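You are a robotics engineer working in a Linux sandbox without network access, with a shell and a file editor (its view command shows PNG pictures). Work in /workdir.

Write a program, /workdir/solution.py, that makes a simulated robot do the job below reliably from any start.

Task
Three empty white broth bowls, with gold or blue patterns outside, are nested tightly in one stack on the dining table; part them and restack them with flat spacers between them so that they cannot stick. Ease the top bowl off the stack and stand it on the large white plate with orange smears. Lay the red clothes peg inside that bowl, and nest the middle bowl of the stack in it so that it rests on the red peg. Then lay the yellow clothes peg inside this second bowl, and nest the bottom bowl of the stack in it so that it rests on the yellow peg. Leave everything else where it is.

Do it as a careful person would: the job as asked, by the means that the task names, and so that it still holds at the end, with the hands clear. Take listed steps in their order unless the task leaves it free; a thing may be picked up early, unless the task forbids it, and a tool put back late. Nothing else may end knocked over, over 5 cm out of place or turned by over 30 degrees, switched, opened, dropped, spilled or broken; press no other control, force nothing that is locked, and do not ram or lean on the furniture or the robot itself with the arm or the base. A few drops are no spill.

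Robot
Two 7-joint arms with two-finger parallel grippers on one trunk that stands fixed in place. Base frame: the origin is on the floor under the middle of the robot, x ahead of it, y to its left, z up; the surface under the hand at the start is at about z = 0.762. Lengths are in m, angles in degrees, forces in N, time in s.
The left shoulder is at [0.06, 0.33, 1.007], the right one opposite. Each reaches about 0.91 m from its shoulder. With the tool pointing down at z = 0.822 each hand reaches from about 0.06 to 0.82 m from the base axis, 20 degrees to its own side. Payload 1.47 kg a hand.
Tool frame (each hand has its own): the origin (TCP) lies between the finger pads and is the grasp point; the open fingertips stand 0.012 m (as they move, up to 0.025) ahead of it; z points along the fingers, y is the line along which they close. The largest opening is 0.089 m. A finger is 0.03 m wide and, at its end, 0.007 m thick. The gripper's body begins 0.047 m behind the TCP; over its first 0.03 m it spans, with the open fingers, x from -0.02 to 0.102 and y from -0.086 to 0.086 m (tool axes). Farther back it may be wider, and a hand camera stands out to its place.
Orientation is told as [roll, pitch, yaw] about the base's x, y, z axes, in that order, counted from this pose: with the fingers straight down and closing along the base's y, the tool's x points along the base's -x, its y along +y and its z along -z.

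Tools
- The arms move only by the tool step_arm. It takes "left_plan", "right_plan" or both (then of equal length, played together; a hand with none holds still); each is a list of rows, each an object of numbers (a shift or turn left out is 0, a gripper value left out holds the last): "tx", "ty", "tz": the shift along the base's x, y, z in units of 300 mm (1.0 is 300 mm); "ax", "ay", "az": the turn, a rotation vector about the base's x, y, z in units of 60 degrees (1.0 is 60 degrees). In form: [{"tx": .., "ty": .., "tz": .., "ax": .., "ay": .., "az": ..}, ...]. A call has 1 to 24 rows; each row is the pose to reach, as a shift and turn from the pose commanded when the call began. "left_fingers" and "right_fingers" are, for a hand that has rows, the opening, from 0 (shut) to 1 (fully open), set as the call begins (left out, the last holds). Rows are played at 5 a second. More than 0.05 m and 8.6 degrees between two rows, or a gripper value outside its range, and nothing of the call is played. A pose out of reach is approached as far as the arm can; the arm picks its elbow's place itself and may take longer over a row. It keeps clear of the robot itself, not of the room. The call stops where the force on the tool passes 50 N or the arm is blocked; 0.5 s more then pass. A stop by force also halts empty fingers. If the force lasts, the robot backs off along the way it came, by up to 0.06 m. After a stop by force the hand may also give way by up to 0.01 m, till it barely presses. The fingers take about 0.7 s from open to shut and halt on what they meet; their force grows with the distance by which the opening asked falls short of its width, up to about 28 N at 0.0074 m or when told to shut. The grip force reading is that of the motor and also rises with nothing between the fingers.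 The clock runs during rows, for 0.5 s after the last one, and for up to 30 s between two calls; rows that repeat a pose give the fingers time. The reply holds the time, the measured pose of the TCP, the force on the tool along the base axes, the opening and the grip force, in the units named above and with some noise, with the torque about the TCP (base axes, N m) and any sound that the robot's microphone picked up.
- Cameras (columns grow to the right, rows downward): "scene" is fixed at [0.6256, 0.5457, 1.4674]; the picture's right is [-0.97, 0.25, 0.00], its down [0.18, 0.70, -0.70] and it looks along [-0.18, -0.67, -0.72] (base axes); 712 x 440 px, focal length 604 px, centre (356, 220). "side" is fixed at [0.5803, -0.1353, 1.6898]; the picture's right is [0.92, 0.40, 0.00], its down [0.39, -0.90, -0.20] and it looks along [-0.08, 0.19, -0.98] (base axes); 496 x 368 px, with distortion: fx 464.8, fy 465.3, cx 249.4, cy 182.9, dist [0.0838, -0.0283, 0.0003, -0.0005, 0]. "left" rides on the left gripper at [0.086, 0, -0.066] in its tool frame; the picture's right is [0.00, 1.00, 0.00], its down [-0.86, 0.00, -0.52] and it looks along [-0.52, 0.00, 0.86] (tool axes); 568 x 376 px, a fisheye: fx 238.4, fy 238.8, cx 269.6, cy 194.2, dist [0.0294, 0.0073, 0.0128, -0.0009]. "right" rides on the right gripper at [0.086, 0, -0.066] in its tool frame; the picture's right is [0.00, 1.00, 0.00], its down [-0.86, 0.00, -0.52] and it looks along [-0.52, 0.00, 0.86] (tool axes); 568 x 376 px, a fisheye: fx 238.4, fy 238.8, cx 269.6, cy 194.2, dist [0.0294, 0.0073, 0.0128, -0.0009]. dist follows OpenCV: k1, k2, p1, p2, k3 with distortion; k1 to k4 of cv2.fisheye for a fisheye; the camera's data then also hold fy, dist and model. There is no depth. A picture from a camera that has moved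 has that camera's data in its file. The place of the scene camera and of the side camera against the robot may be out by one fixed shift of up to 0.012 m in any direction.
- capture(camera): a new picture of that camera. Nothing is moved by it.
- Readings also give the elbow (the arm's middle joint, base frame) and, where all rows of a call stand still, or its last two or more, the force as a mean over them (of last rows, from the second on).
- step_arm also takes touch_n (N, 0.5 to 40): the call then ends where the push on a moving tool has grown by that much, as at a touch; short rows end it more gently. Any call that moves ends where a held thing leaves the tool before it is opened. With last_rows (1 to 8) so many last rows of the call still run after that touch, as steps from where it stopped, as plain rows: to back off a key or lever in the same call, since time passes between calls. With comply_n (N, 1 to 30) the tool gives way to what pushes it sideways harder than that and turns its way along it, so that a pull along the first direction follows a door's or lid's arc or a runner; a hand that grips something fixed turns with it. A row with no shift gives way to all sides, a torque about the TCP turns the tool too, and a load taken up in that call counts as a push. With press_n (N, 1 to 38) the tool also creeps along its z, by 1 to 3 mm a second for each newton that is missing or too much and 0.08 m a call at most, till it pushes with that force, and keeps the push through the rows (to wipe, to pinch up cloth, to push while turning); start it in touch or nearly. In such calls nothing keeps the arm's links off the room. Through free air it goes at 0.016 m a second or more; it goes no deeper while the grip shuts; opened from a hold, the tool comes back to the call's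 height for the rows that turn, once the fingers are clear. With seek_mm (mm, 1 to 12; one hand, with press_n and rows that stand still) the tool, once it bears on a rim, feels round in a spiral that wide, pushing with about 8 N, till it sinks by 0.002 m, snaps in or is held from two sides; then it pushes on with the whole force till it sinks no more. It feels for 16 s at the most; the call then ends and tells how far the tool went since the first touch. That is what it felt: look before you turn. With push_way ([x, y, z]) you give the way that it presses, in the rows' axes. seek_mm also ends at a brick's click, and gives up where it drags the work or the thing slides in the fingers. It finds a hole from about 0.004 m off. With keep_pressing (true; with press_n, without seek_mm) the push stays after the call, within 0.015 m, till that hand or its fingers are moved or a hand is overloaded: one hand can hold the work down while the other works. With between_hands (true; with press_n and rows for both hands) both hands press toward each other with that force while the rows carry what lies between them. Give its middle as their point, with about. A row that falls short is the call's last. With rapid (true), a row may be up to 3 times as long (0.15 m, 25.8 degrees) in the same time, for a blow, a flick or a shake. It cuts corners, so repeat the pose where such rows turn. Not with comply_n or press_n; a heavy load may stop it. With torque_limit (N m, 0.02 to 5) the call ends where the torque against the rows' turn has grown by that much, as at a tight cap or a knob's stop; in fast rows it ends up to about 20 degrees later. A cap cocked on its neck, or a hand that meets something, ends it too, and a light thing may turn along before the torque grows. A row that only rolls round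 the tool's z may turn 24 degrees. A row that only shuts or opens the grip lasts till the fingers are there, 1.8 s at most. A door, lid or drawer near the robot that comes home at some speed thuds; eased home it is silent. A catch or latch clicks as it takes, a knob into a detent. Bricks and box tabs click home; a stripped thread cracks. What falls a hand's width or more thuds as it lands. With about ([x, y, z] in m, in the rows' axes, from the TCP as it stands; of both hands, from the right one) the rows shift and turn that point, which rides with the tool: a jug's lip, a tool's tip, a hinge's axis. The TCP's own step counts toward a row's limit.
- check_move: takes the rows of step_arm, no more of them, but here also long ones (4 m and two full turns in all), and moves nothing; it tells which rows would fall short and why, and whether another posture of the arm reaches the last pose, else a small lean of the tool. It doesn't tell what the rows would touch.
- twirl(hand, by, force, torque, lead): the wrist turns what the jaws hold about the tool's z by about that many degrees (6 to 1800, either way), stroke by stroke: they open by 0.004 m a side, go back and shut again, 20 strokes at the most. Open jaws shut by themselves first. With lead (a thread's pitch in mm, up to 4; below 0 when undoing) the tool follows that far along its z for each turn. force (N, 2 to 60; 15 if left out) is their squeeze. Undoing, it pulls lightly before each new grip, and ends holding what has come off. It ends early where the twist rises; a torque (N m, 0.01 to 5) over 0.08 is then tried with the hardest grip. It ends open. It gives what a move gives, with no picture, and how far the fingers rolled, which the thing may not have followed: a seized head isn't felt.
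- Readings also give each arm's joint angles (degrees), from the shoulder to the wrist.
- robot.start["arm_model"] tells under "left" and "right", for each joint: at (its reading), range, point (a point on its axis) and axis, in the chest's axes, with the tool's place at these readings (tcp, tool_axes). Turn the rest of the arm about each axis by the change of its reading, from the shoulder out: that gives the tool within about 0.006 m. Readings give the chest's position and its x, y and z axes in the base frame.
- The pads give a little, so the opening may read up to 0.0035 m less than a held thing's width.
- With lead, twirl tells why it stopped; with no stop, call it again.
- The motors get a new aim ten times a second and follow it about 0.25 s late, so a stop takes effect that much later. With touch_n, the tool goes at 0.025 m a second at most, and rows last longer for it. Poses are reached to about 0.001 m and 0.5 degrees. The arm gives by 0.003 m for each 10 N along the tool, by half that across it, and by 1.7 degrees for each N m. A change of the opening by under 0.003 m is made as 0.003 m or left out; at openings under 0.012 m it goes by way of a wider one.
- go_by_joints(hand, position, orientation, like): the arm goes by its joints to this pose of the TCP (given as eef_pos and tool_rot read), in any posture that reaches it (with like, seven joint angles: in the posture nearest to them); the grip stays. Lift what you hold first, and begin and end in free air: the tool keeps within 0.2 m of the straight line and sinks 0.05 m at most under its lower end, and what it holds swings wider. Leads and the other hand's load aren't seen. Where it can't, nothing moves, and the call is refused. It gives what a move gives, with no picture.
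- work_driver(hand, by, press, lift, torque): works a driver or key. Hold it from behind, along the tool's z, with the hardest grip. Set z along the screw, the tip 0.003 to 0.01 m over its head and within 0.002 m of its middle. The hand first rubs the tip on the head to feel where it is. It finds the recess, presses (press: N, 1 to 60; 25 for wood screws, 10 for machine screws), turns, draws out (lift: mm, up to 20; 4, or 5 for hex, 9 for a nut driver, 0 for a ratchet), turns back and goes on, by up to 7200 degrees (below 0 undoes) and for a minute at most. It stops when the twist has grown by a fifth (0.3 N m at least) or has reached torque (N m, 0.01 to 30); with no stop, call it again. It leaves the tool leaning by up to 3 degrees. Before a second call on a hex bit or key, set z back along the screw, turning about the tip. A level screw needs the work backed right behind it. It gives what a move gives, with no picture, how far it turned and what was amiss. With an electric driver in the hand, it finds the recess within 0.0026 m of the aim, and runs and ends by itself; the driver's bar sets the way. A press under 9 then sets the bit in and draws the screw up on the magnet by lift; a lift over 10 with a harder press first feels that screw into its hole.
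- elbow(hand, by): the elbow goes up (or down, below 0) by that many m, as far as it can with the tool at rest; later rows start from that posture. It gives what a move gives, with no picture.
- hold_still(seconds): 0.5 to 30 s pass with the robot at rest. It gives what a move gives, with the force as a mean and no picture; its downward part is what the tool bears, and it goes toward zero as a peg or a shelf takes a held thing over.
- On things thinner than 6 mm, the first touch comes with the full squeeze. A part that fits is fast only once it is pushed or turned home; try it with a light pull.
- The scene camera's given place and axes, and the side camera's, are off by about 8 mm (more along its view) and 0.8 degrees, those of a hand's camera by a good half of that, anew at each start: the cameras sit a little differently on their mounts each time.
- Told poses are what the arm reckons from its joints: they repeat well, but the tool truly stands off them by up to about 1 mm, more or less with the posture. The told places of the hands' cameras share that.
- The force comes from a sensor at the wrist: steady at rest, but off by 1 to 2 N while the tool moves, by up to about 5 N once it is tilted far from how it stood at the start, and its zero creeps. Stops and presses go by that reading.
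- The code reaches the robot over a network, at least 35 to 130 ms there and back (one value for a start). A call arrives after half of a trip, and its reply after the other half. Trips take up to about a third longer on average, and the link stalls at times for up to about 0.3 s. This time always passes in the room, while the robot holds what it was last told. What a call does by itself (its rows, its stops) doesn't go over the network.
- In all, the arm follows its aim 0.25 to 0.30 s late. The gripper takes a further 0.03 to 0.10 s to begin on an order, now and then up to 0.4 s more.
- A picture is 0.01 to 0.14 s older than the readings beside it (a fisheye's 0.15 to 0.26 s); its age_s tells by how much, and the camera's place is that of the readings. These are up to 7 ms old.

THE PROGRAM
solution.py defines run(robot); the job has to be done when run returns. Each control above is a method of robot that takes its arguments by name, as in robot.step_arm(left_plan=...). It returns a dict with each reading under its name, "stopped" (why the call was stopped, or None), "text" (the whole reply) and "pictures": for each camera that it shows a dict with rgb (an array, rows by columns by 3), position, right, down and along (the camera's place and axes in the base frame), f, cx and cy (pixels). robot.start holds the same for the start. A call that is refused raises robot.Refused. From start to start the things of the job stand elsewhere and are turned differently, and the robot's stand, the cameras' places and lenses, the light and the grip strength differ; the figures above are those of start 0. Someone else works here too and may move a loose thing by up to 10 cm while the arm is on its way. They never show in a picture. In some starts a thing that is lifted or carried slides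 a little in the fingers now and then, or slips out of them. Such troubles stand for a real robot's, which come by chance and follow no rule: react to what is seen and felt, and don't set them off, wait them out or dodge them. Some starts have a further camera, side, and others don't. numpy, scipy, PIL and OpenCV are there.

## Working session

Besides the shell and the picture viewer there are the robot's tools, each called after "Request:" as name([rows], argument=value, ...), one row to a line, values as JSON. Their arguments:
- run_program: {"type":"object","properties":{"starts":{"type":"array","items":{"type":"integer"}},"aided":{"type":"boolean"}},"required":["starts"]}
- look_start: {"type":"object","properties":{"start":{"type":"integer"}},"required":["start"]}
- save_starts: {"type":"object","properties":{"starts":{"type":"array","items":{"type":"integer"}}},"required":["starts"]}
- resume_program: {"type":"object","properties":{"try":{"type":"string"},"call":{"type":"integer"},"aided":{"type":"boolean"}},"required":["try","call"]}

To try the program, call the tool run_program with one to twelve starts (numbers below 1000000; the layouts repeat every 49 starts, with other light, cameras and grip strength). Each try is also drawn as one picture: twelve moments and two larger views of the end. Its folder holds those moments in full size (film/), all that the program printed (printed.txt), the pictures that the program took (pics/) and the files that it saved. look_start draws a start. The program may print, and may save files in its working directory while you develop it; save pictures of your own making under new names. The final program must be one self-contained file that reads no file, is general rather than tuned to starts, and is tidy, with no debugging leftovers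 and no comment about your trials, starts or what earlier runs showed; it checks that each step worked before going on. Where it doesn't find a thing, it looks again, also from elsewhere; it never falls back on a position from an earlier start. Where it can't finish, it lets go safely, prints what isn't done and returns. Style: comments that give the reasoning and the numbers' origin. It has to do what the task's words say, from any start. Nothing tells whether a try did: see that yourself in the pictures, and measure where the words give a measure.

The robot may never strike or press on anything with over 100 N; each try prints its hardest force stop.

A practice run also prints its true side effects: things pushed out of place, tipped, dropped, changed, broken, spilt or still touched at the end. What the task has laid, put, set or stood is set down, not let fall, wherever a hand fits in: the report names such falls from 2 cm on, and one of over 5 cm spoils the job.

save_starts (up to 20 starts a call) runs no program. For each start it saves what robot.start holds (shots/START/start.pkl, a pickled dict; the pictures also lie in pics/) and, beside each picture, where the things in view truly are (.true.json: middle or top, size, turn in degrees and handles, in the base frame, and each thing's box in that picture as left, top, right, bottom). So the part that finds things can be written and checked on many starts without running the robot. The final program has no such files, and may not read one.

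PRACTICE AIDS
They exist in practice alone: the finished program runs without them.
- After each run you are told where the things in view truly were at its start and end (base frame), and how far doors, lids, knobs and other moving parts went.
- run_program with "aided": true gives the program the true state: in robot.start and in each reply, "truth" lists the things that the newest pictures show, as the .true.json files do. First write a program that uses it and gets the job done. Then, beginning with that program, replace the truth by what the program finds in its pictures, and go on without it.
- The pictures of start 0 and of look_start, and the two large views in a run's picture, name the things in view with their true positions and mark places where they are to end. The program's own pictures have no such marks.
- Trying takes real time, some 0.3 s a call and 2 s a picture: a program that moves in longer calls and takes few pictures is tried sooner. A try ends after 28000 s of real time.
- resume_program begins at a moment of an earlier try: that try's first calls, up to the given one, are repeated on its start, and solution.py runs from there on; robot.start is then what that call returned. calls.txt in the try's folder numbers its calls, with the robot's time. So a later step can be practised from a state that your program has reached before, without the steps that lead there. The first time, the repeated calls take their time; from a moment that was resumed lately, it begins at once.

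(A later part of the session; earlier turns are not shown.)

Request:
run_program(starts=[1024,1025,1026,1027,1028,1029,1030,1031,1032,1033,1034,1035])

```text
start 1024: the program ran to its end; ended at 486 s after 312 calls; force stops 0; side effects: none; picture: runs/031_start1024/film.png
truly, at the start (base frame, m): broth bowl middle [0.54, -0.12, 0.821], turned -90.0 degrees; plate middle [0.56, 0.105, 0.771], turned -90.0 degrees; clothes peg middle [0.856, 0.231, 0.766], turned 164.0 degrees; broth bowl middle [0.54, -0.12, 0.81], turned -90.0 degrees; clothes peg middle [0.43, 0.01, 0.766], turned -90.0 degrees; broth bowl middle [0.54, -0.12, 0.798], turned -90.0 degrees; remote power button middle [0.536, -0.28, 0.781], slid to -0.0 (shut 0.0, open 0.002); remote channel button middle [0.555, -0.316, 0.781], slid to -0.0 (shut 0.0, open 0.002); remote control middle [0.565, -0.335, 0.77], turned 28.0 degrees; remote number one button middle [0.57, -0.348, 0.781], slid to -0.0 (shut 0.0, open 0.002); remote number two button middle [0.58, -0.367, 0.781], slid to -0.0 (shut 0.0, open 0.002); remote number three button middle [0.589, -0.386, 0.781], slid to -0.0 (shut 0.0, open 0.002); mug middle [0.703, 0.207, 0.815], turned -80.0 degrees; saucer middle [0.685, -0.035, 0.771], turned -90.0 degrees; teaspoon middle [0.73, -0.119, 0.765], turned -20.0 degrees
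truly, at the end (base frame, m): broth bowl middle [0.561, 0.106, 0.802], turned -90.0 degrees; plate middle [0.56, 0.105, 0.771], turned -90.0 degrees; clothes peg middle [0.564, 0.104, 0.782], turned -116.0 degrees; broth bowl middle [0.562, 0.105, 0.823], turned -54.0 degrees; clothes peg middle [0.562, 0.106, 0.803], turned -114.0 degrees; broth bowl middle [0.558, 0.106, 0.844], turned -90.0 degrees; remote number one button middle [0.57, -0.348, 0.781], slid to -0.0 (shut 0.0, open 0.002); remote channel button middle [0.555, -0.316, 0.781], slid to -0.0 (shut 0.0, open 0.002); remote number two button middle [0.58, -0.367, 0.781], slid to -0.0 (shut 0.0, open 0.002); remote number three button middle [0.589, -0.386, 0.781], slid to -0.0 (shut 0.0, open 0.002); remote power button middle [0.536, -0.28, 0.781], slid to -0.0 (shut 0.0, open 0.002); remote control middle [0.565, -0.335, 0.77], turned 28.0 degrees; mug middle [0.703, 0.207, 0.815], turned -80.0 degrees
truly, parts that move: remote power button slides from 0 (shut) to 2 (open) mm: -0 at the start, -0 to -0 on the way, -0 at the end; remote channel button slides from 0 (shut) to 2 (open) mm: -0 at the start, -0 to -0 on the way, -0 at the end; remote number one button slides from 0 (shut) to 2 (open) mm: -0 at the start, -0 to -0 on the way, -0 at the end; remote number two button slides from 0 (shut) to 2 (open) mm: -0 at the start, -0 to -0 on the way, -0 at the end; remote number three button slides from 0 (shut) to 2 (open) mm: -0 at the start, -0 to -0 on the way, -0 at the end
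Done: the three bowls stand on the plate with a peg between each pair.

start 1025: the program ran to its end; ended at 423 s after 282 calls; force stops 0; side effects: none; picture: runs/031_start1025/film.png
truly, at the start (base frame, m): broth bowl middle [0.59, -0.12, 0.821], turned -90.0 degrees; plate middle [0.61, 0.105, 0.771], turned -90.0 degrees; clothes peg middle [0.756, 0.08, 0.766], turned -62.0 degrees; broth bowl middle [0.59, -0.12, 0.81], turned -90.0 degrees; clothes peg middle [0.482, -0.035, 0.766], turned -180.0 degrees; broth bowl middle [0.59, -0.12, 0.798], turned -90.0 degrees; remote power button middle [0.586, -0.28, 0.781], slid to -0.0 (shut 0.0, open 0.002); remote channel button middle [0.605, -0.316, 0.781], slid to -0.0 (shut 0.0, open 0.002); remote number one button middle [0.62, -0.348, 0.781], slid to -0.0 (shut 0.0, open 0.002); remote control middle [0.615, -0.335, 0.77], turned 28.0 degrees; remote number two button middle [0.63, -0.367, 0.781], slid to -0.0 (shut 0.0, open 0.002); mug middle [0.753, 0.207, 0.815], turned -80.0 degrees; remote number three button middle [0.639, -0.386, 0.781], slid to -0.0 (shut 0.0, open 0.002); saucer middle [0.735, -0.035, 0.771], turned -90.0 degrees
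truly, at the end (base frame, m): broth bowl middle [0.611, 0.104, 0.802], turned -92.0 degrees; plate middle [0.61, 0.105, 0.771], turned -90.0 degrees; clothes peg middle [0.612, 0.103, 0.784], turned -73.0 degrees; broth bowl middle [0.612, 0.106, 0.824], turned -90.0 degrees; clothes peg middle [0.611, 0.106, 0.806], turned -168.0 degrees; broth bowl middle [0.614, 0.107, 0.846], turned -89.0 degrees; remote channel button middle [0.605, -0.316, 0.781], slid to -0.0 (shut 0.0, open 0.002); remote number one button middle [0.62, -0.348, 0.781], slid to -0.0 (shut 0.0, open 0.002); remote power button middle [0.586, -0.28, 0.781], slid to -0.0 (shut 0.0, open 0.002); remote number two button middle [0.63, -0.367, 0.781], slid to -0.0 (shut 0.0, open 0.002); remote number three button middle [0.639, -0.386, 0.781], slid to -0.0 (shut 0.0, open 0.002); remote control middle [0.615, -0.335, 0.77], turned 28.0 degrees; mug middle [0.753, 0.207, 0.815], turned -80.0 degrees
truly, parts that move: remote power button slides from 0 (shut) to 2 (open) mm: -0 at the start, -0 to -0 on the way, -0 at the end; remote channel button slides from 0 (shut) to 2 (open) mm: -0 at the start, -0 to -0 on the way, -0 at the end; remote number one button slides from 0 (shut) to 2 (open) mm: -0 at the start, -0 to -0 on the way, -0 at the end; remote number two button slides from 0 (shut) to 2 (open) mm: -0 at the start, -0 to -0 on the way, -0 at the end; remote number three button slides from 0 (shut) to 2 (open) mm: -0 at the start, -0 to -0 on the way, -0 at the end
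Done: the three bowls stand on the plate with a peg between each pair.

start 1026: the program ran to its end; ended at 626 s after 361 calls; force stops 0; side effects: none; picture: runs/031_start1026/film.png
truly, at the start (base frame, m): broth bowl middle [0.59, -0.12, 0.821], turned -90.0 degrees; plate middle [0.61, 0.105, 0.771], turned -90.0 degrees; clothes peg middle [0.854, 0.19, 0.766], turned -9.0 degrees; broth bowl middle [0.59, -0.12, 0.81], turned -90.0 degrees; clothes peg middle [0.483, 0.043, 0.766], turned -172.0 degrees; broth bowl middle [0.59, -0.12, 0.798], turned -90.0 degrees; remote power button middle [0.586, -0.28, 0.781], slid to -0.0 (shut 0.0, open 0.002); remote channel button middle [0.605, -0.316, 0.781], slid to -0.0 (shut 0.0, open 0.002); mug middle [0.753, 0.207, 0.815], turned -80.0 degrees; remote number one button middle [0.62, -0.348, 0.781], slid to -0.0 (shut 0.0, open 0.002); remote control middle [0.615, -0.335, 0.77], turned 28.0 degrees; remote number two button middle [0.63, -0.367, 0.781], slid to -0.0 (shut 0.0, open 0.002); remote number three button middle [0.639, -0.386, 0.781], slid to -0.0 (shut 0.0, open 0.002); saucer middle [0.735, -0.035, 0.771], turned -90.0 degrees
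truly, at the end (base frame, m): broth bowl middle [0.613, 0.105, 0.802], turned -92.0 degrees; plate middle [0.61, 0.105, 0.771], turned -90.0 degrees; clothes peg middle [0.616, 0.103, 0.782], turned 51.0 degrees; broth bowl middle [0.613, 0.103, 0.823], turned -93.0 degrees; clothes peg middle [0.613, 0.104, 0.803], turned -161.0 degrees; broth bowl middle [0.609, 0.106, 0.843], turned -93.0 degrees; remote channel button middle [0.605, -0.316, 0.781], slid to -0.0 (shut 0.0, open 0.002); remote number one button middle [0.62, -0.348, 0.781], slid to -0.0 (shut 0.0, open 0.002); remote power button middle [0.586, -0.28, 0.781], slid to -0.0 (shut 0.0, open 0.002); remote number two button middle [0.63, -0.367, 0.781], slid to -0.0 (shut 0.0, open 0.002); remote number three button middle [0.639, -0.386, 0.781], slid to -0.0 (shut 0.0, open 0.002); remote control middle [0.615, -0.335, 0.77], turned 28.0 degrees; mug middle [0.753, 0.207, 0.815], turned -80.0 degrees
truly, parts that move: remote power button slides from 0 (shut) to 2 (open) mm: -0 at the start, -0 to -0 on the way, -0 at the end; remote channel button slides from 0 (shut) to 2 (open) mm: -0 at the start, -0 to -0 on the way, -0 at the end; remote number one button slides from 0 (shut) to 2 (open) mm: -0 at the start, -0 to -0 on the way, -0 at the end; remote number two button slides from 0 (shut) to 2 (open) mm: -0 at the start, -0 to -0 on the way, -0 at the end; remote number three button slides from 0 (shut) to 2 (open) mm: -0 at the start, -0 to -0 on the way, -0 at the end
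Done: the three bowls stand on the plate with a peg between each pair.

start 1027: the program ran to its end; ended at 426 s after 280 calls; force stops 0; side effects: none; picture: runs/031_start1027/film.png
truly, at the start (base frame, m): broth bowl middle [0.39, -0.12, 0.821], turned -90.0 degrees; plate middle [0.41, 0.105, 0.771], turned -90.0 degrees; clothes peg middle [0.688, 0.172, 0.766], turned -87.0 degrees; broth bowl middle [0.39, -0.12, 0.81], turned -90.0 degrees; clothes peg middle [0.28, 0.01, 0.766], turned -90.0 degrees; broth bowl middle [0.39, -0.12, 0.798], turned -90.0 degrees; mug middle [0.553, 0.207, 0.815], turned -80.0 degrees; saucer middle [0.535, -0.035, 0.771], turned -90.0 degrees; remote power button middle [0.386, -0.28, 0.781], slid to -0.0 (shut 0.0, open 0.002); remote channel button middle [0.405, -0.316, 0.781], slid to -0.0 (shut 0.0, open 0.002); remote number one button middle [0.42, -0.348, 0.781], slid to -0.0 (shut 0.0, open 0.002); remote control middle [0.415, -0.335, 0.77], turned 28.0 degrees; remote number two button middle [0.43, -0.367, 0.781], slid to -0.0 (shut 0.0, open 0.002); remote number three button middle [0.44, -0.385, 0.781], slid to -0.0 (shut 0.0, open 0.002); teaspoon middle [0.58, -0.119, 0.765], turned -20.0 degrees; baursak middle [0.748, -0.006, 0.782], turned -103.0 degrees
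truly, at the end (base frame, m): broth bowl middle [0.411, 0.105, 0.802], turned -92.0 degrees; plate middle [0.41, 0.105, 0.771], turned -90.0 degrees; clothes peg middle [0.413, 0.107, 0.782], turned -91.0 degrees; broth bowl middle [0.412, 0.106, 0.823], turned -56.0 degrees; clothes peg middle [0.411, 0.106, 0.802], turned -92.0 degrees; broth bowl middle [0.407, 0.107, 0.843], turned -94.0 degrees; remote number three button middle [0.44, -0.385, 0.781], slid to -0.0 (shut 0.0, open 0.002); remote number two button middle [0.43, -0.367, 0.781], slid to -0.0 (shut 0.0, open 0.002); remote number one button middle [0.42, -0.348, 0.781], slid to -0.0 (shut 0.0, open 0.002); mug middle [0.553, 0.207, 0.815], turned -80.0 degrees; remote channel button middle [0.405, -0.316, 0.781], slid to -0.0 (shut 0.0, open 0.002); remote control middle [0.415, -0.335, 0.77], turned 28.0 degrees; remote power button middle [0.386, -0.28, 0.781], slid to -0.0 (shut 0.0, open 0.002); teaspoon middle [0.58, -0.119, 0.765], turned -20.0 degrees; tea bowl middle [0.82, 0.27, 0.789], turned -90.0 degrees
truly, parts that move: remote power button slides from 0 (shut) to 2 (open) mm: -0 at the start, -0 to -0 on the way, -0 at the end; remote channel button slides from 0 (shut) to 2 (open) mm: -0 at the start, -0 to -0 on the way, -0 at the end; remote number one button slides from 0 (shut) to 2 (open) mm: -0 at the start, -0 to -0 on the way, -0 at the end; remote number two button slides from 0 (shut) to 2 (open) mm: -0 at the start, -0 to -0 on the way, -0 at the end; remote number three button slides from 0 (shut) to 2 (open) mm: -0 at the start, -0 to -0 on the way, -0 at the end
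Done: the three bowls stand on the plate with a peg between each pair.

start 1028: the program ran to its end; ended at 449 s after 282 calls; force stops 0; side effects: none; picture: runs/031_start1028/film.png
truly, at the start (base frame, m): broth bowl middle [0.59, -0.12, 0.821], turned -90.0 degrees; plate middle [0.61, 0.105, 0.771], turned -90.0 degrees; clothes peg middle [0.76, 0.11, 0.766], turned -100.0 degrees; broth bowl middle [0.59, -0.12, 0.81], turned -90.0 degrees; clothes peg middle [0.48, 0.01, 0.766], turned -90.0 degrees; broth bowl middle [0.59, -0.12, 0.798], turned -90.0 degrees; remote power button middle [0.586, -0.28, 0.781], slid to -0.0 (shut 0.0, open 0.002); remote channel button middle [0.605, -0.316, 0.781], slid to -0.0 (shut 0.0, open 0.002); remote control middle [0.615, -0.335, 0.77], turned 28.0 degrees; remote number one button middle [0.62, -0.348, 0.781], slid to -0.0 (shut 0.0, open 0.002); remote number two button middle [0.63, -0.367, 0.781], slid to -0.0 (shut 0.0, open 0.002); mug middle [0.753, 0.207, 0.815], turned -80.0 degrees; remote number three button middle [0.639, -0.386, 0.781], slid to -0.0 (shut 0.0, open 0.002); saucer middle [0.735, -0.035, 0.771], turned -90.0 degrees
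truly, at the end (base frame, m): broth bowl middle [0.611, 0.105, 0.802], turned -91.0 degrees; plate middle [0.61, 0.105, 0.771], turned -90.0 degrees; clothes peg middle [0.61, 0.104, 0.784], turned -72.0 degrees; broth bowl middle [0.612, 0.106, 0.824], turned -91.0 degrees; clothes peg middle [0.613, 0.108, 0.806], turned -96.0 degrees; broth bowl middle [0.616, 0.104, 0.846], turned -89.0 degrees; remote channel button middle [0.605, -0.316, 0.781], slid to -0.0 (shut 0.0, open 0.002); remote number one button middle [0.62, -0.348, 0.781], slid to -0.0 (shut 0.0, open 0.002); remote power button middle [0.586, -0.28, 0.781], slid to -0.0 (shut 0.0, open 0.002); remote number two button middle [0.63, -0.367, 0.781], slid to -0.0 (shut 0.0, open 0.002); remote number three button middle [0.639, -0.386, 0.781], slid to -0.0 (shut 0.0, open 0.002); remote control middle [0.615, -0.335, 0.77], turned 28.0 degrees; mug middle [0.753, 0.207, 0.815], turned -80.0 degrees
truly, parts that move: remote power button slides from 0 (shut) to 2 (open) mm: -0 at the start, -0 to -0 on the way, -0 at the end; remote channel button slides from 0 (shut) to 2 (open) mm: -0 at the start, -0 to -0 on the way, -0 at the end; remote number one button slides from 0 (shut) to 2 (open) mm: -0 at the start, -0 to -0 on the way, -0 at the end; remote number two button slides from 0 (shut) to 2 (open) mm: -0 at the start, -0 to -0 on the way, -0 at the end; remote number three button slides from 0 (shut) to 2 (open) mm: -0 at the start, -0 to -0 on the way, -0 at the end
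Done: the three bowls stand on the plate with a peg between each pair.

start 1029: the program ran to its end; ended at 427 s after 281 calls; force stops 0; side effects: none; picture: runs/031_start1029/film.png
truly, at the start (base frame, m): broth bowl middle [0.54, -0.12, 0.821], turned -90.0 degrees; plate middle [0.56, 0.105, 0.771], turned -90.0 degrees; clothes peg middle [0.742, 0.092, 0.766], turned -92.0 degrees; broth bowl middle [0.54, -0.12, 0.81], turned -90.0 degrees; clothes peg middle [0.43, 0.01, 0.766], turned -90.0 degrees; broth bowl middle [0.54, -0.12, 0.798], turned -90.0 degrees; mug middle [0.703, 0.207, 0.815], turned -80.0 degrees; remote power button middle [0.536, -0.28, 0.781], slid to -0.0 (shut 0.0, open 0.002); remote channel button middle [0.555, -0.316, 0.781], slid to -0.0 (shut 0.0, open 0.002); saucer middle [0.685, -0.035, 0.771], turned -90.0 degrees; remote number one button middle [0.57, -0.348, 0.781], slid to -0.0 (shut 0.0, open 0.002); remote control middle [0.565, -0.335, 0.77], turned 28.0 degrees; remote number two button middle [0.58, -0.367, 0.781], slid to -0.0 (shut 0.0, open 0.002); remote number three button middle [0.589, -0.386, 0.781], slid to -0.0 (shut 0.0, open 0.002); teaspoon middle [0.73, -0.119, 0.765], turned -20.0 degrees
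truly, at the end (base frame, m): broth bowl middle [0.562, 0.107, 0.802], turned -94.0 degrees; plate middle [0.56, 0.105, 0.771], turned -90.0 degrees; clothes peg middle [0.562, 0.108, 0.783], turned -96.0 degrees; broth bowl middle [0.562, 0.106, 0.824], turned -90.0 degrees; clothes peg middle [0.562, 0.104, 0.806], turned -117.0 degrees; broth bowl middle [0.564, 0.106, 0.846], turned -92.0 degrees; remote number one button middle [0.57, -0.348, 0.781], slid to -0.0 (shut 0.0, open 0.002); remote channel button middle [0.555, -0.316, 0.781], slid to -0.0 (shut 0.0, open 0.002); remote number two button middle [0.58, -0.367, 0.781], slid to -0.0 (shut 0.0, open 0.002); remote number three button middle [0.589, -0.386, 0.781], slid to -0.0 (shut 0.0, open 0.002); remote power button middle [0.536, -0.28, 0.781], slid to -0.0 (shut 0.0, open 0.002); remote control middle [0.565, -0.335, 0.77], turned 28.0 degrees; mug middle [0.703, 0.207, 0.815], turned -80.0 degrees
truly, parts that move: remote power button slides from 0 (shut) to 2 (open) mm: -0 at the start, -0 to -0 on the way, -0 at the end; remote channel button slides from 0 (shut) to 2 (open) mm: -0 at the start, -0 to -0 on the way, -0 at the end; remote number one button slides from 0 (shut) to 2 (open) mm: -0 at the start, -0 to -0 on the way, -0 at the end; remote number two button slides from 0 (shut) to 2 (open) mm: -0 at the start, -0 to -0 on the way, -0 at the end; remote number three button slides from 0 (shut) to 2 (open) mm: -0 at the start, -0 to -0 on the way, -0 at the end
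Done: the three bowls stand on the plate with a peg between each pair.

start 1030: the program ran to its end; ended at 484 s after 314 calls; force stops 0; side effects: none; picture: runs/031_start1030/film.png
truly, at the start (base frame, m): broth bowl middle [0.59, -0.12, 0.821], turned -90.0 degrees; plate middle [0.61, 0.105, 0.771], turned -90.0 degrees; clothes peg middle [0.88, 0.259, 0.766], turned 2.0 degrees; broth bowl middle [0.59, -0.12, 0.81], turned -90.0 degrees; clothes peg middle [0.48, 0.01, 0.766], turned -90.0 degrees; broth bowl middle [0.59, -0.12, 0.798], turned -90.0 degrees; mug middle [0.753, 0.207, 0.815], turned -80.0 degrees; remote power button middle [0.586, -0.28, 0.781], slid to -0.0 (shut 0.0, open 0.002); saucer middle [0.735, -0.035, 0.771], turned -90.0 degrees; remote channel button middle [0.605, -0.316, 0.781], slid to -0.0 (shut 0.0, open 0.002)
truly, at the end (base frame, m): broth bowl middle [0.612, 0.104, 0.802], turned -88.0 degrees; plate middle [0.61, 0.105, 0.771], turned -90.0 degrees; clothes peg middle [0.612, 0.105, 0.783], turned 56.0 degrees; broth bowl middle [0.613, 0.105, 0.824], turned -90.0 degrees; clothes peg middle [0.613, 0.106, 0.805], turned -95.0 degrees; broth bowl middle [0.615, 0.107, 0.846], turned -89.0 degrees; remote channel button middle [0.605, -0.316, 0.781], slid to -0.0 (shut 0.0, open 0.002); remote number one button middle [0.62, -0.348, 0.781], slid to -0.0 (shut 0.0, open 0.002); remote power button middle [0.586, -0.28, 0.781], slid to -0.0 (shut 0.0, open 0.002); remote number two button middle [0.63, -0.367, 0.781], slid to -0.0 (shut 0.0, open 0.002); remote number three button middle [0.639, -0.386, 0.781], slid to -0.0 (shut 0.0, open 0.002); remote control middle [0.615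, -0.335, 0.77], turned 28.0 degrees; mug middle [0.753, 0.207, 0.815], turned -80.0 degrees
truly, parts that move: remote power button slides from 0 (shut) to 2 (open) mm: -0 at the start, -0 to -0 on the way, -0 at the end; remote channel button slides from 0 (shut) to 2 (open) mm: -0 at the start, -0 to -0 on the way, -0 at the end; remote number one button slides from 0 (shut) to 2 (open) mm: -0 at the start, -0 to -0 on the way, -0 at the end; remote number two button slides from 0 (shut) to 2 (open) mm: -0 at the start, -0 to -0 on the way, -0 at the end; remote number three button slides from 0 (shut) to 2 (open) mm: -0 at the start, -0 to -0 on the way, -0 at the end
Done: the three bowls stand on the plate with a peg between each pair.

start 1031: the program ran to its end; ended at 420 s after 282 calls; force stops 0; side effects: none; picture: runs/031_start1031/film.png
truly, at the start (base frame, m): broth bowl middle [0.59, -0.12, 0.821], turned -90.0 degrees; plate middle [0.61, 0.105, 0.771], turned -90.0 degrees; clothes peg middle [0.781, 0.081, 0.766], turned 100.0 degrees; broth bowl middle [0.59, -0.12, 0.81], turned -90.0 degrees; clothes peg middle [0.48, 0.01, 0.766], turned -90.0 degrees; broth bowl middle [0.59, -0.12, 0.798], turned -90.0 degrees; remote power button middle [0.586, -0.28, 0.781], slid to -0.0 (shut 0.0, open 0.002); remote channel button middle [0.605, -0.316, 0.781], slid to -0.0 (shut 0.0, open 0.002); remote number one button middle [0.62, -0.348, 0.781], slid to -0.0 (shut 0.0, open 0.002); remote control middle [0.615, -0.335, 0.77], turned 28.0 degrees; remote number two button middle [0.63, -0.367, 0.781], slid to -0.0 (shut 0.0, open 0.002); remote number three button middle [0.639, -0.386, 0.781], slid to -0.0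 (shut 0.0, open 0.002); mug middle [0.753, 0.207, 0.815], turned -80.0 degrees; saucer middle [0.735, -0.035, 0.771], turned -90.0 degrees; teaspoon middle [0.78, -0.119, 0.765], turned -20.0 degrees
truly, at the end (base frame, m): broth bowl middle [0.612, 0.103, 0.802], turned -91.0 degrees; plate middle [0.61, 0.105, 0.771], turned -90.0 degrees; clothes peg middle [0.612, 0.104, 0.784], turned 113.0 degrees; broth bowl middle [0.613, 0.102, 0.825], turned -91.0 degrees; clothes peg middle [0.615, 0.099, 0.806], turned -66.0 degrees; broth bowl middle [0.617, 0.101, 0.847], turned -89.0 degrees; remote channel button middle [0.605, -0.316, 0.781], slid to -0.0 (shut 0.0, open 0.002); remote number one button middle [0.62, -0.348, 0.781], slid to -0.0 (shut 0.0, open 0.002); remote power button middle [0.586, -0.28, 0.781], slid to -0.0 (shut 0.0, open 0.002); remote number two button middle [0.63, -0.367, 0.781], slid to -0.0 (shut 0.0, open 0.002); remote number three button middle [0.639, -0.386, 0.781], slid to -0.0 (shut 0.0, open 0.002); remote control middle [0.615, -0.335, 0.77], turned 28.0 degrees; mug middle [0.753, 0.207, 0.815], turned -80.0 degrees
truly, parts that move: remote power button slides from 0 (shut) to 2 (open) mm: -0 at the start, -0 to -0 on the way, -0 at the end; remote channel button slides from 0 (shut) to 2 (open) mm: -0 at the start, -0 to -0 on the way, -0 at the end; remote number one button slides from 0 (shut) to 2 (open) mm: -0 at the start, -0 to -0 on the way, -0 at the end; remote number two button slides from 0 (shut) to 2 (open) mm: -0 at the start, -0 to -0 on the way, -0 at the end; remote number three button slides from 0 (shut) to 2 (open) mm: -0 at the start, -0 to -0 on the way, -0 at the end
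Done: the three bowls stand on the plate with a peg between each pair.

start 1032: the program ran to its end; ended at 424 s after 280 calls; force stops 0; side effects: none; picture: runs/031_start1032/film.png
truly, at the start (base frame, m): broth bowl middle [0.54, -0.12, 0.821], turned -90.0 degrees; plate middle [0.56, 0.105, 0.771], turned -90.0 degrees; clothes peg middle [0.721, 0.091, 0.766], turned -129.0 degrees; broth bowl middle [0.54, -0.12, 0.81], turned -90.0 degrees; clothes peg middle [0.434, 0.053, 0.766], turned -9.0 degrees; broth bowl middle [0.54, -0.12, 0.798], turned -90.0 degrees; remote power button middle [0.536, -0.28, 0.781], slid to -0.0 (shut 0.0, open 0.002); remote channel button middle [0.555, -0.316, 0.781], slid to -0.0 (shut 0.0, open 0.002); remote control middle [0.565, -0.335, 0.77], turned 28.0 degrees; remote number one button middle [0.57, -0.348, 0.781], slid to -0.0 (shut 0.0, open 0.002); remote number two button middle [0.58, -0.367, 0.781], slid to -0.0 (shut 0.0, open 0.002); mug middle [0.703, 0.207, 0.815], turned -80.0 degrees; remote number three button middle [0.589, -0.386, 0.781], slid to -0.0 (shut 0.0, open 0.002); saucer middle [0.685, -0.035, 0.771], turned -90.0 degrees; teaspoon middle [0.73, -0.119, 0.765], turned -20.0 degrees
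truly, at the end (base frame, m): broth bowl middle [0.561, 0.107, 0.802], turned -92.0 degrees; plate middle [0.56, 0.105, 0.771], turned -90.0 degrees; clothes peg middle [0.564, 0.106, 0.782], turned -137.0 degrees; broth bowl middle [0.562, 0.107, 0.823], turned -56.0 degrees; clothes peg middle [0.561, 0.109, 0.803], turned -92.0 degrees; broth bowl middle [0.559, 0.111, 0.844], turned -93.0 degrees; remote number one button middle [0.57, -0.348, 0.781], slid to -0.0 (shut 0.0, open 0.002); remote channel button middle [0.555, -0.316, 0.781], slid to -0.0 (shut 0.0, open 0.002); remote number two button middle [0.58, -0.367, 0.781], slid to -0.0 (shut 0.0, open 0.002); remote number three button middle [0.589, -0.386, 0.781], slid to -0.0 (shut 0.0, open 0.002); remote power button middle [0.536, -0.28, 0.781], slid to -0.0 (shut 0.0, open 0.002); remote control middle [0.565, -0.335, 0.77], turned 28.0 degrees; mug middle [0.703, 0.207, 0.815], turned -80.0 degrees
truly, parts that move: remote power button slides from 0 (shut) to 2 (open) mm: -0 at the start, -0 to -0 on the way, -0 at the end; remote channel button slides from 0 (shut) to 2 (open) mm: -0 at the start, -0 to -0 on the way, -0 at the end; remote number one button slides from 0 (shut) to 2 (open) mm: -0 at the start, -0 to -0 on the way, -0 at the end; remote number two button slides from 0 (shut) to 2 (open) mm: -0 at the start, -0 to -0 on the way, -0 at the end; remote number three button slides from 0 (shut) to 2 (open) mm: -0 at the start, -0 to -0 on the way, -0 at the end
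Done: the three bowls stand on the plate with a peg between each pair.

start 1033: the program ran to its end; ended at 753 s after 419 calls; force stops 0; side effects: none; picture: runs/031_start1033/film.png
truly, at the start (base frame, m): broth bowl middle [0.59, -0.12, 0.821], turned -90.0 degrees; plate middle [0.61, 0.105, 0.771], turned -90.0 degrees; clothes peg middle [0.921, 0.188, 0.766], turned -32.0 degrees; broth bowl middle [0.59, -0.12, 0.81], turned -90.0 degrees; clothes peg middle [0.48, 0.01, 0.766], turned -90.0 degrees; broth bowl middle [0.59, -0.12, 0.798], turned -90.0 degrees; remote power button middle [0.586, -0.28, 0.781], slid to -0.0 (shut 0.0, open 0.002); remote channel button middle [0.605, -0.316, 0.781], slid to -0.0 (shut 0.0, open 0.002); remote control middle [0.615, -0.335, 0.77], turned 28.0 degrees; saucer middle [0.735, -0.035, 0.771], turned -90.0 degrees; mug middle [0.753, 0.207, 0.815], turned -80.0 degrees; teaspoon middle [0.78, -0.119, 0.765], turned -20.0 degrees
truly, at the end (base frame, m): broth bowl middle [0.612, 0.104, 0.802], turned -89.0 degrees; plate middle [0.61, 0.105, 0.771], turned -90.0 degrees; clothes peg middle [0.615, 0.103, 0.782], turned -161.0 degrees; broth bowl middle [0.612, 0.103, 0.823], turned -89.0 degrees; clothes peg middle [0.611, 0.102, 0.804], turned -131.0 degrees; broth bowl middle [0.613, 0.106, 0.845], turned -91.0 degrees; remote channel button middle [0.605, -0.316, 0.781], slid to -0.0 (shut 0.0, open 0.002); remote number one button middle [0.62, -0.348, 0.781], slid to -0.0 (shut 0.0, open 0.002); remote number two button middle [0.63, -0.367, 0.781], slid to -0.0 (shut 0.0, open 0.002); remote number three button middle [0.639, -0.386, 0.781], slid to -0.0 (shut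 0.0, open 0.002); remote control middle [0.615, -0.335, 0.77], turned 28.0 degrees; mug middle [0.753, 0.207, 0.815], turned -80.0 degrees
truly, parts that move: remote power button slides from 0 (shut) to 2 (open) mm: -0 at the start, -0 to -0 on the way, -0 at the end; remote channel button slides from 0 (shut) to 2 (open) mm: -0 at the start, -0 to -0 on the way, -0 at the end; remote number one button slides from 0 (shut) to 2 (open) mm: -0 at the start, -0 to -0 on the way, -0 at the end; remote number two button slides from 0 (shut) to 2 (open) mm: -0 at the start, -0 to -0 on the way, -0 at the end; remote number three button slides from 0 (shut) to 2 (open) mm: -0 at the start, -0 to -0 on the way, -0 at the end
Done: the three bowls stand on the plate with a peg between each pair.

start 1034: the program ran to its end; ended at 612 s after 366 calls; force stops 0; side effects: none; picture: runs/031_start1034/film.png
truly, at the start (base frame, m): broth bowl middle [0.59, -0.12, 0.821], turned -90.0 degrees; plate middle [0.61, 0.105, 0.771], turned -90.0 degrees; clothes peg middle [0.857, 0.218, 0.766], turned -13.0 degrees; broth bowl middle [0.59, -0.12, 0.81], turned -90.0 degrees; clothes peg middle [0.472, 0.043, 0.766], turned 16.0 degrees; broth bowl middle [0.59, -0.12, 0.798], turned -90.0 degrees; remote power button middle [0.586, -0.28, 0.781], slid to -0.0 (shut 0.0, open 0.002); remote channel button middle [0.605, -0.316, 0.781], slid to -0.0 (shut 0.0, open 0.002); mug middle [0.753, 0.207, 0.815], turned -80.0 degrees; remote number one button middle [0.62, -0.348, 0.781], slid to -0.0 (shut 0.0, open 0.002); remote control middle [0.615, -0.335, 0.77], turned 28.0 degrees; remote number two button middle [0.63, -0.367, 0.781], slid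 to -0.0 (shut 0.0, open 0.002); remote number three button middle [0.639, -0.386, 0.781], slid to -0.0 (shut 0.0, open 0.002); saucer middle [0.735, -0.035, 0.771], turned -90.0 degrees
truly, at the end (base frame, m): broth bowl middle [0.613, 0.105, 0.802], turned -92.0 degrees; plate middle [0.61, 0.105, 0.771], turned -90.0 degrees; clothes peg middle [0.616, 0.105, 0.782], turned 52.0 degrees; broth bowl middle [0.614, 0.105, 0.823], turned -92.0 degrees; clothes peg middle [0.61, 0.104, 0.804], turned 24.0 degrees; broth bowl middle [0.611, 0.109, 0.844], turned -91.0 degrees; remote channel button middle [0.605, -0.316, 0.781], slid to -0.0 (shut 0.0, open 0.002); remote number one button middle [0.62, -0.348, 0.781], slid to -0.0 (shut 0.0, open 0.002); remote power button middle [0.586, -0.28, 0.781], slid to -0.0 (shut 0.0, open 0.002); remote number two button middle [0.63, -0.367, 0.781], slid to -0.0 (shut 0.0, open 0.002); remote number three button middle [0.639, -0.386, 0.781], slid to -0.0 (shut 0.0, open 0.002); remote control middle [0.615, -0.335, 0.77], turned 28.0 degrees; mug middle [0.753, 0.207, 0.815], turned -80.0 degrees
truly, parts that move: remote power button slides from 0 (shut) to 2 (open) mm: -0 at the start, -0 to -0 on the way, -0 at the end; remote channel button slides from 0 (shut) to 2 (open) mm: -0 at the start, -0 to -0 on the way, -0 at the end; remote number one button slides from 0 (shut) to 2 (open) mm: -0 at the start, -0 to -0 on the way, -0 at the end; remote number two button slides from 0 (shut) to 2 (open) mm: -0 at the start, -0 to -0 on the way, -0 at the end; remote number three button slides from 0 (shut) to 2 (open) mm: -0 at the start, -0 to -0 on the way, -0 at the end
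Done: the three bowls stand on the plate with a peg between each pair.

start 1035: the program ran to its end; ended at 446 s after 284 calls; force stops 0; side effects: none; picture: runs/031_start1035/film.png
truly, at the start (base frame, m): broth bowl middle [0.59, -0.12, 0.821], turned -90.0 degrees; plate middle [0.61, 0.105, 0.771], turned -90.0 degrees; clothes peg middle [0.75, 0.1, 0.766], turned -90.0 degrees; broth bowl middle [0.59, -0.12, 0.81], turned -90.0 degrees; clothes peg middle [0.486, -0.023, 0.766], turned 0.0 degrees; broth bowl middle [0.59, -0.12, 0.798], turned -90.0 degrees; remote power button middle [0.586, -0.28, 0.781], slid to -0.0 (shut 0.0, open 0.002); remote channel button middle [0.605, -0.316, 0.781], slid to -0.0 (shut 0.0, open 0.002); remote control middle [0.615, -0.335, 0.77], turned 28.0 degrees; remote number one button middle [0.62, -0.348, 0.781], slid to -0.0 (shut 0.0, open 0.002); remote number two button middle [0.63, -0.367, 0.781], slid to -0.0 (shut 0.0, open 0.002); mug middle [0.753, 0.207, 0.815], turned -80.0 degrees; remote number three button middle [0.639, -0.386, 0.781], slid to -0.0 (shut 0.0, open 0.002); saucer middle [0.735, -0.035, 0.771], turned -90.0 degrees
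truly, at the end (base frame, m): broth bowl middle [0.612, 0.104, 0.802], turned -90.0 degrees; plate middle [0.61, 0.105, 0.771], turned -90.0 degrees; clothes peg middle [0.612, 0.108, 0.783], turned -90.0 degrees; broth bowl middle [0.614, 0.105, 0.824], turned -89.0 degrees; clothes peg middle [0.614, 0.102, 0.804], turned 1.0 degrees; broth bowl middle [0.614, 0.104, 0.845], turned -88.0 degrees; remote channel button middle [0.605, -0.316, 0.781], slid to -0.0 (shut 0.0, open 0.002); remote number one button middle [0.62, -0.348, 0.781], slid to -0.0 (shut 0.0, open 0.002); remote power button middle [0.586, -0.28, 0.781], slid to -0.0 (shut 0.0, open 0.002); remote number two button middle [0.63, -0.367, 0.781], slid to -0.0 (shut 0.0, open 0.002); remote number three button middle [0.639, -0.386, 0.781], slid to -0.0 (shut 0.0, open 0.002); remote control middle [0.615, -0.335, 0.77], turned 28.0 degrees; mug middle [0.753, 0.207, 0.815], turned -80.0 degrees
truly, parts that move: remote power button slides from 0 (shut) to 2 (open) mm: -0 at the start, -0 to -0 on the way, -0 at the end; remote channel button slides from 0 (shut) to 2 (open) mm: -0 at the start, -0 to -0 on the way, -0 at the end; remote number one button slides from 0 (shut) to 2 (open) mm: -0 at the start, -0 to -0 on the way, -0 at the end; remote number two button slides from 0 (shut) to 2 (open) mm: -0 at the start, -0 to -0 on the way, -0 at the end; remote number three button slides from 0 (shut) to 2 (open) mm: -0 at the start, -0 to -0 on the way, -0 at the end
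Done: the three bowls stand on the plate with a peg between each pair.
```

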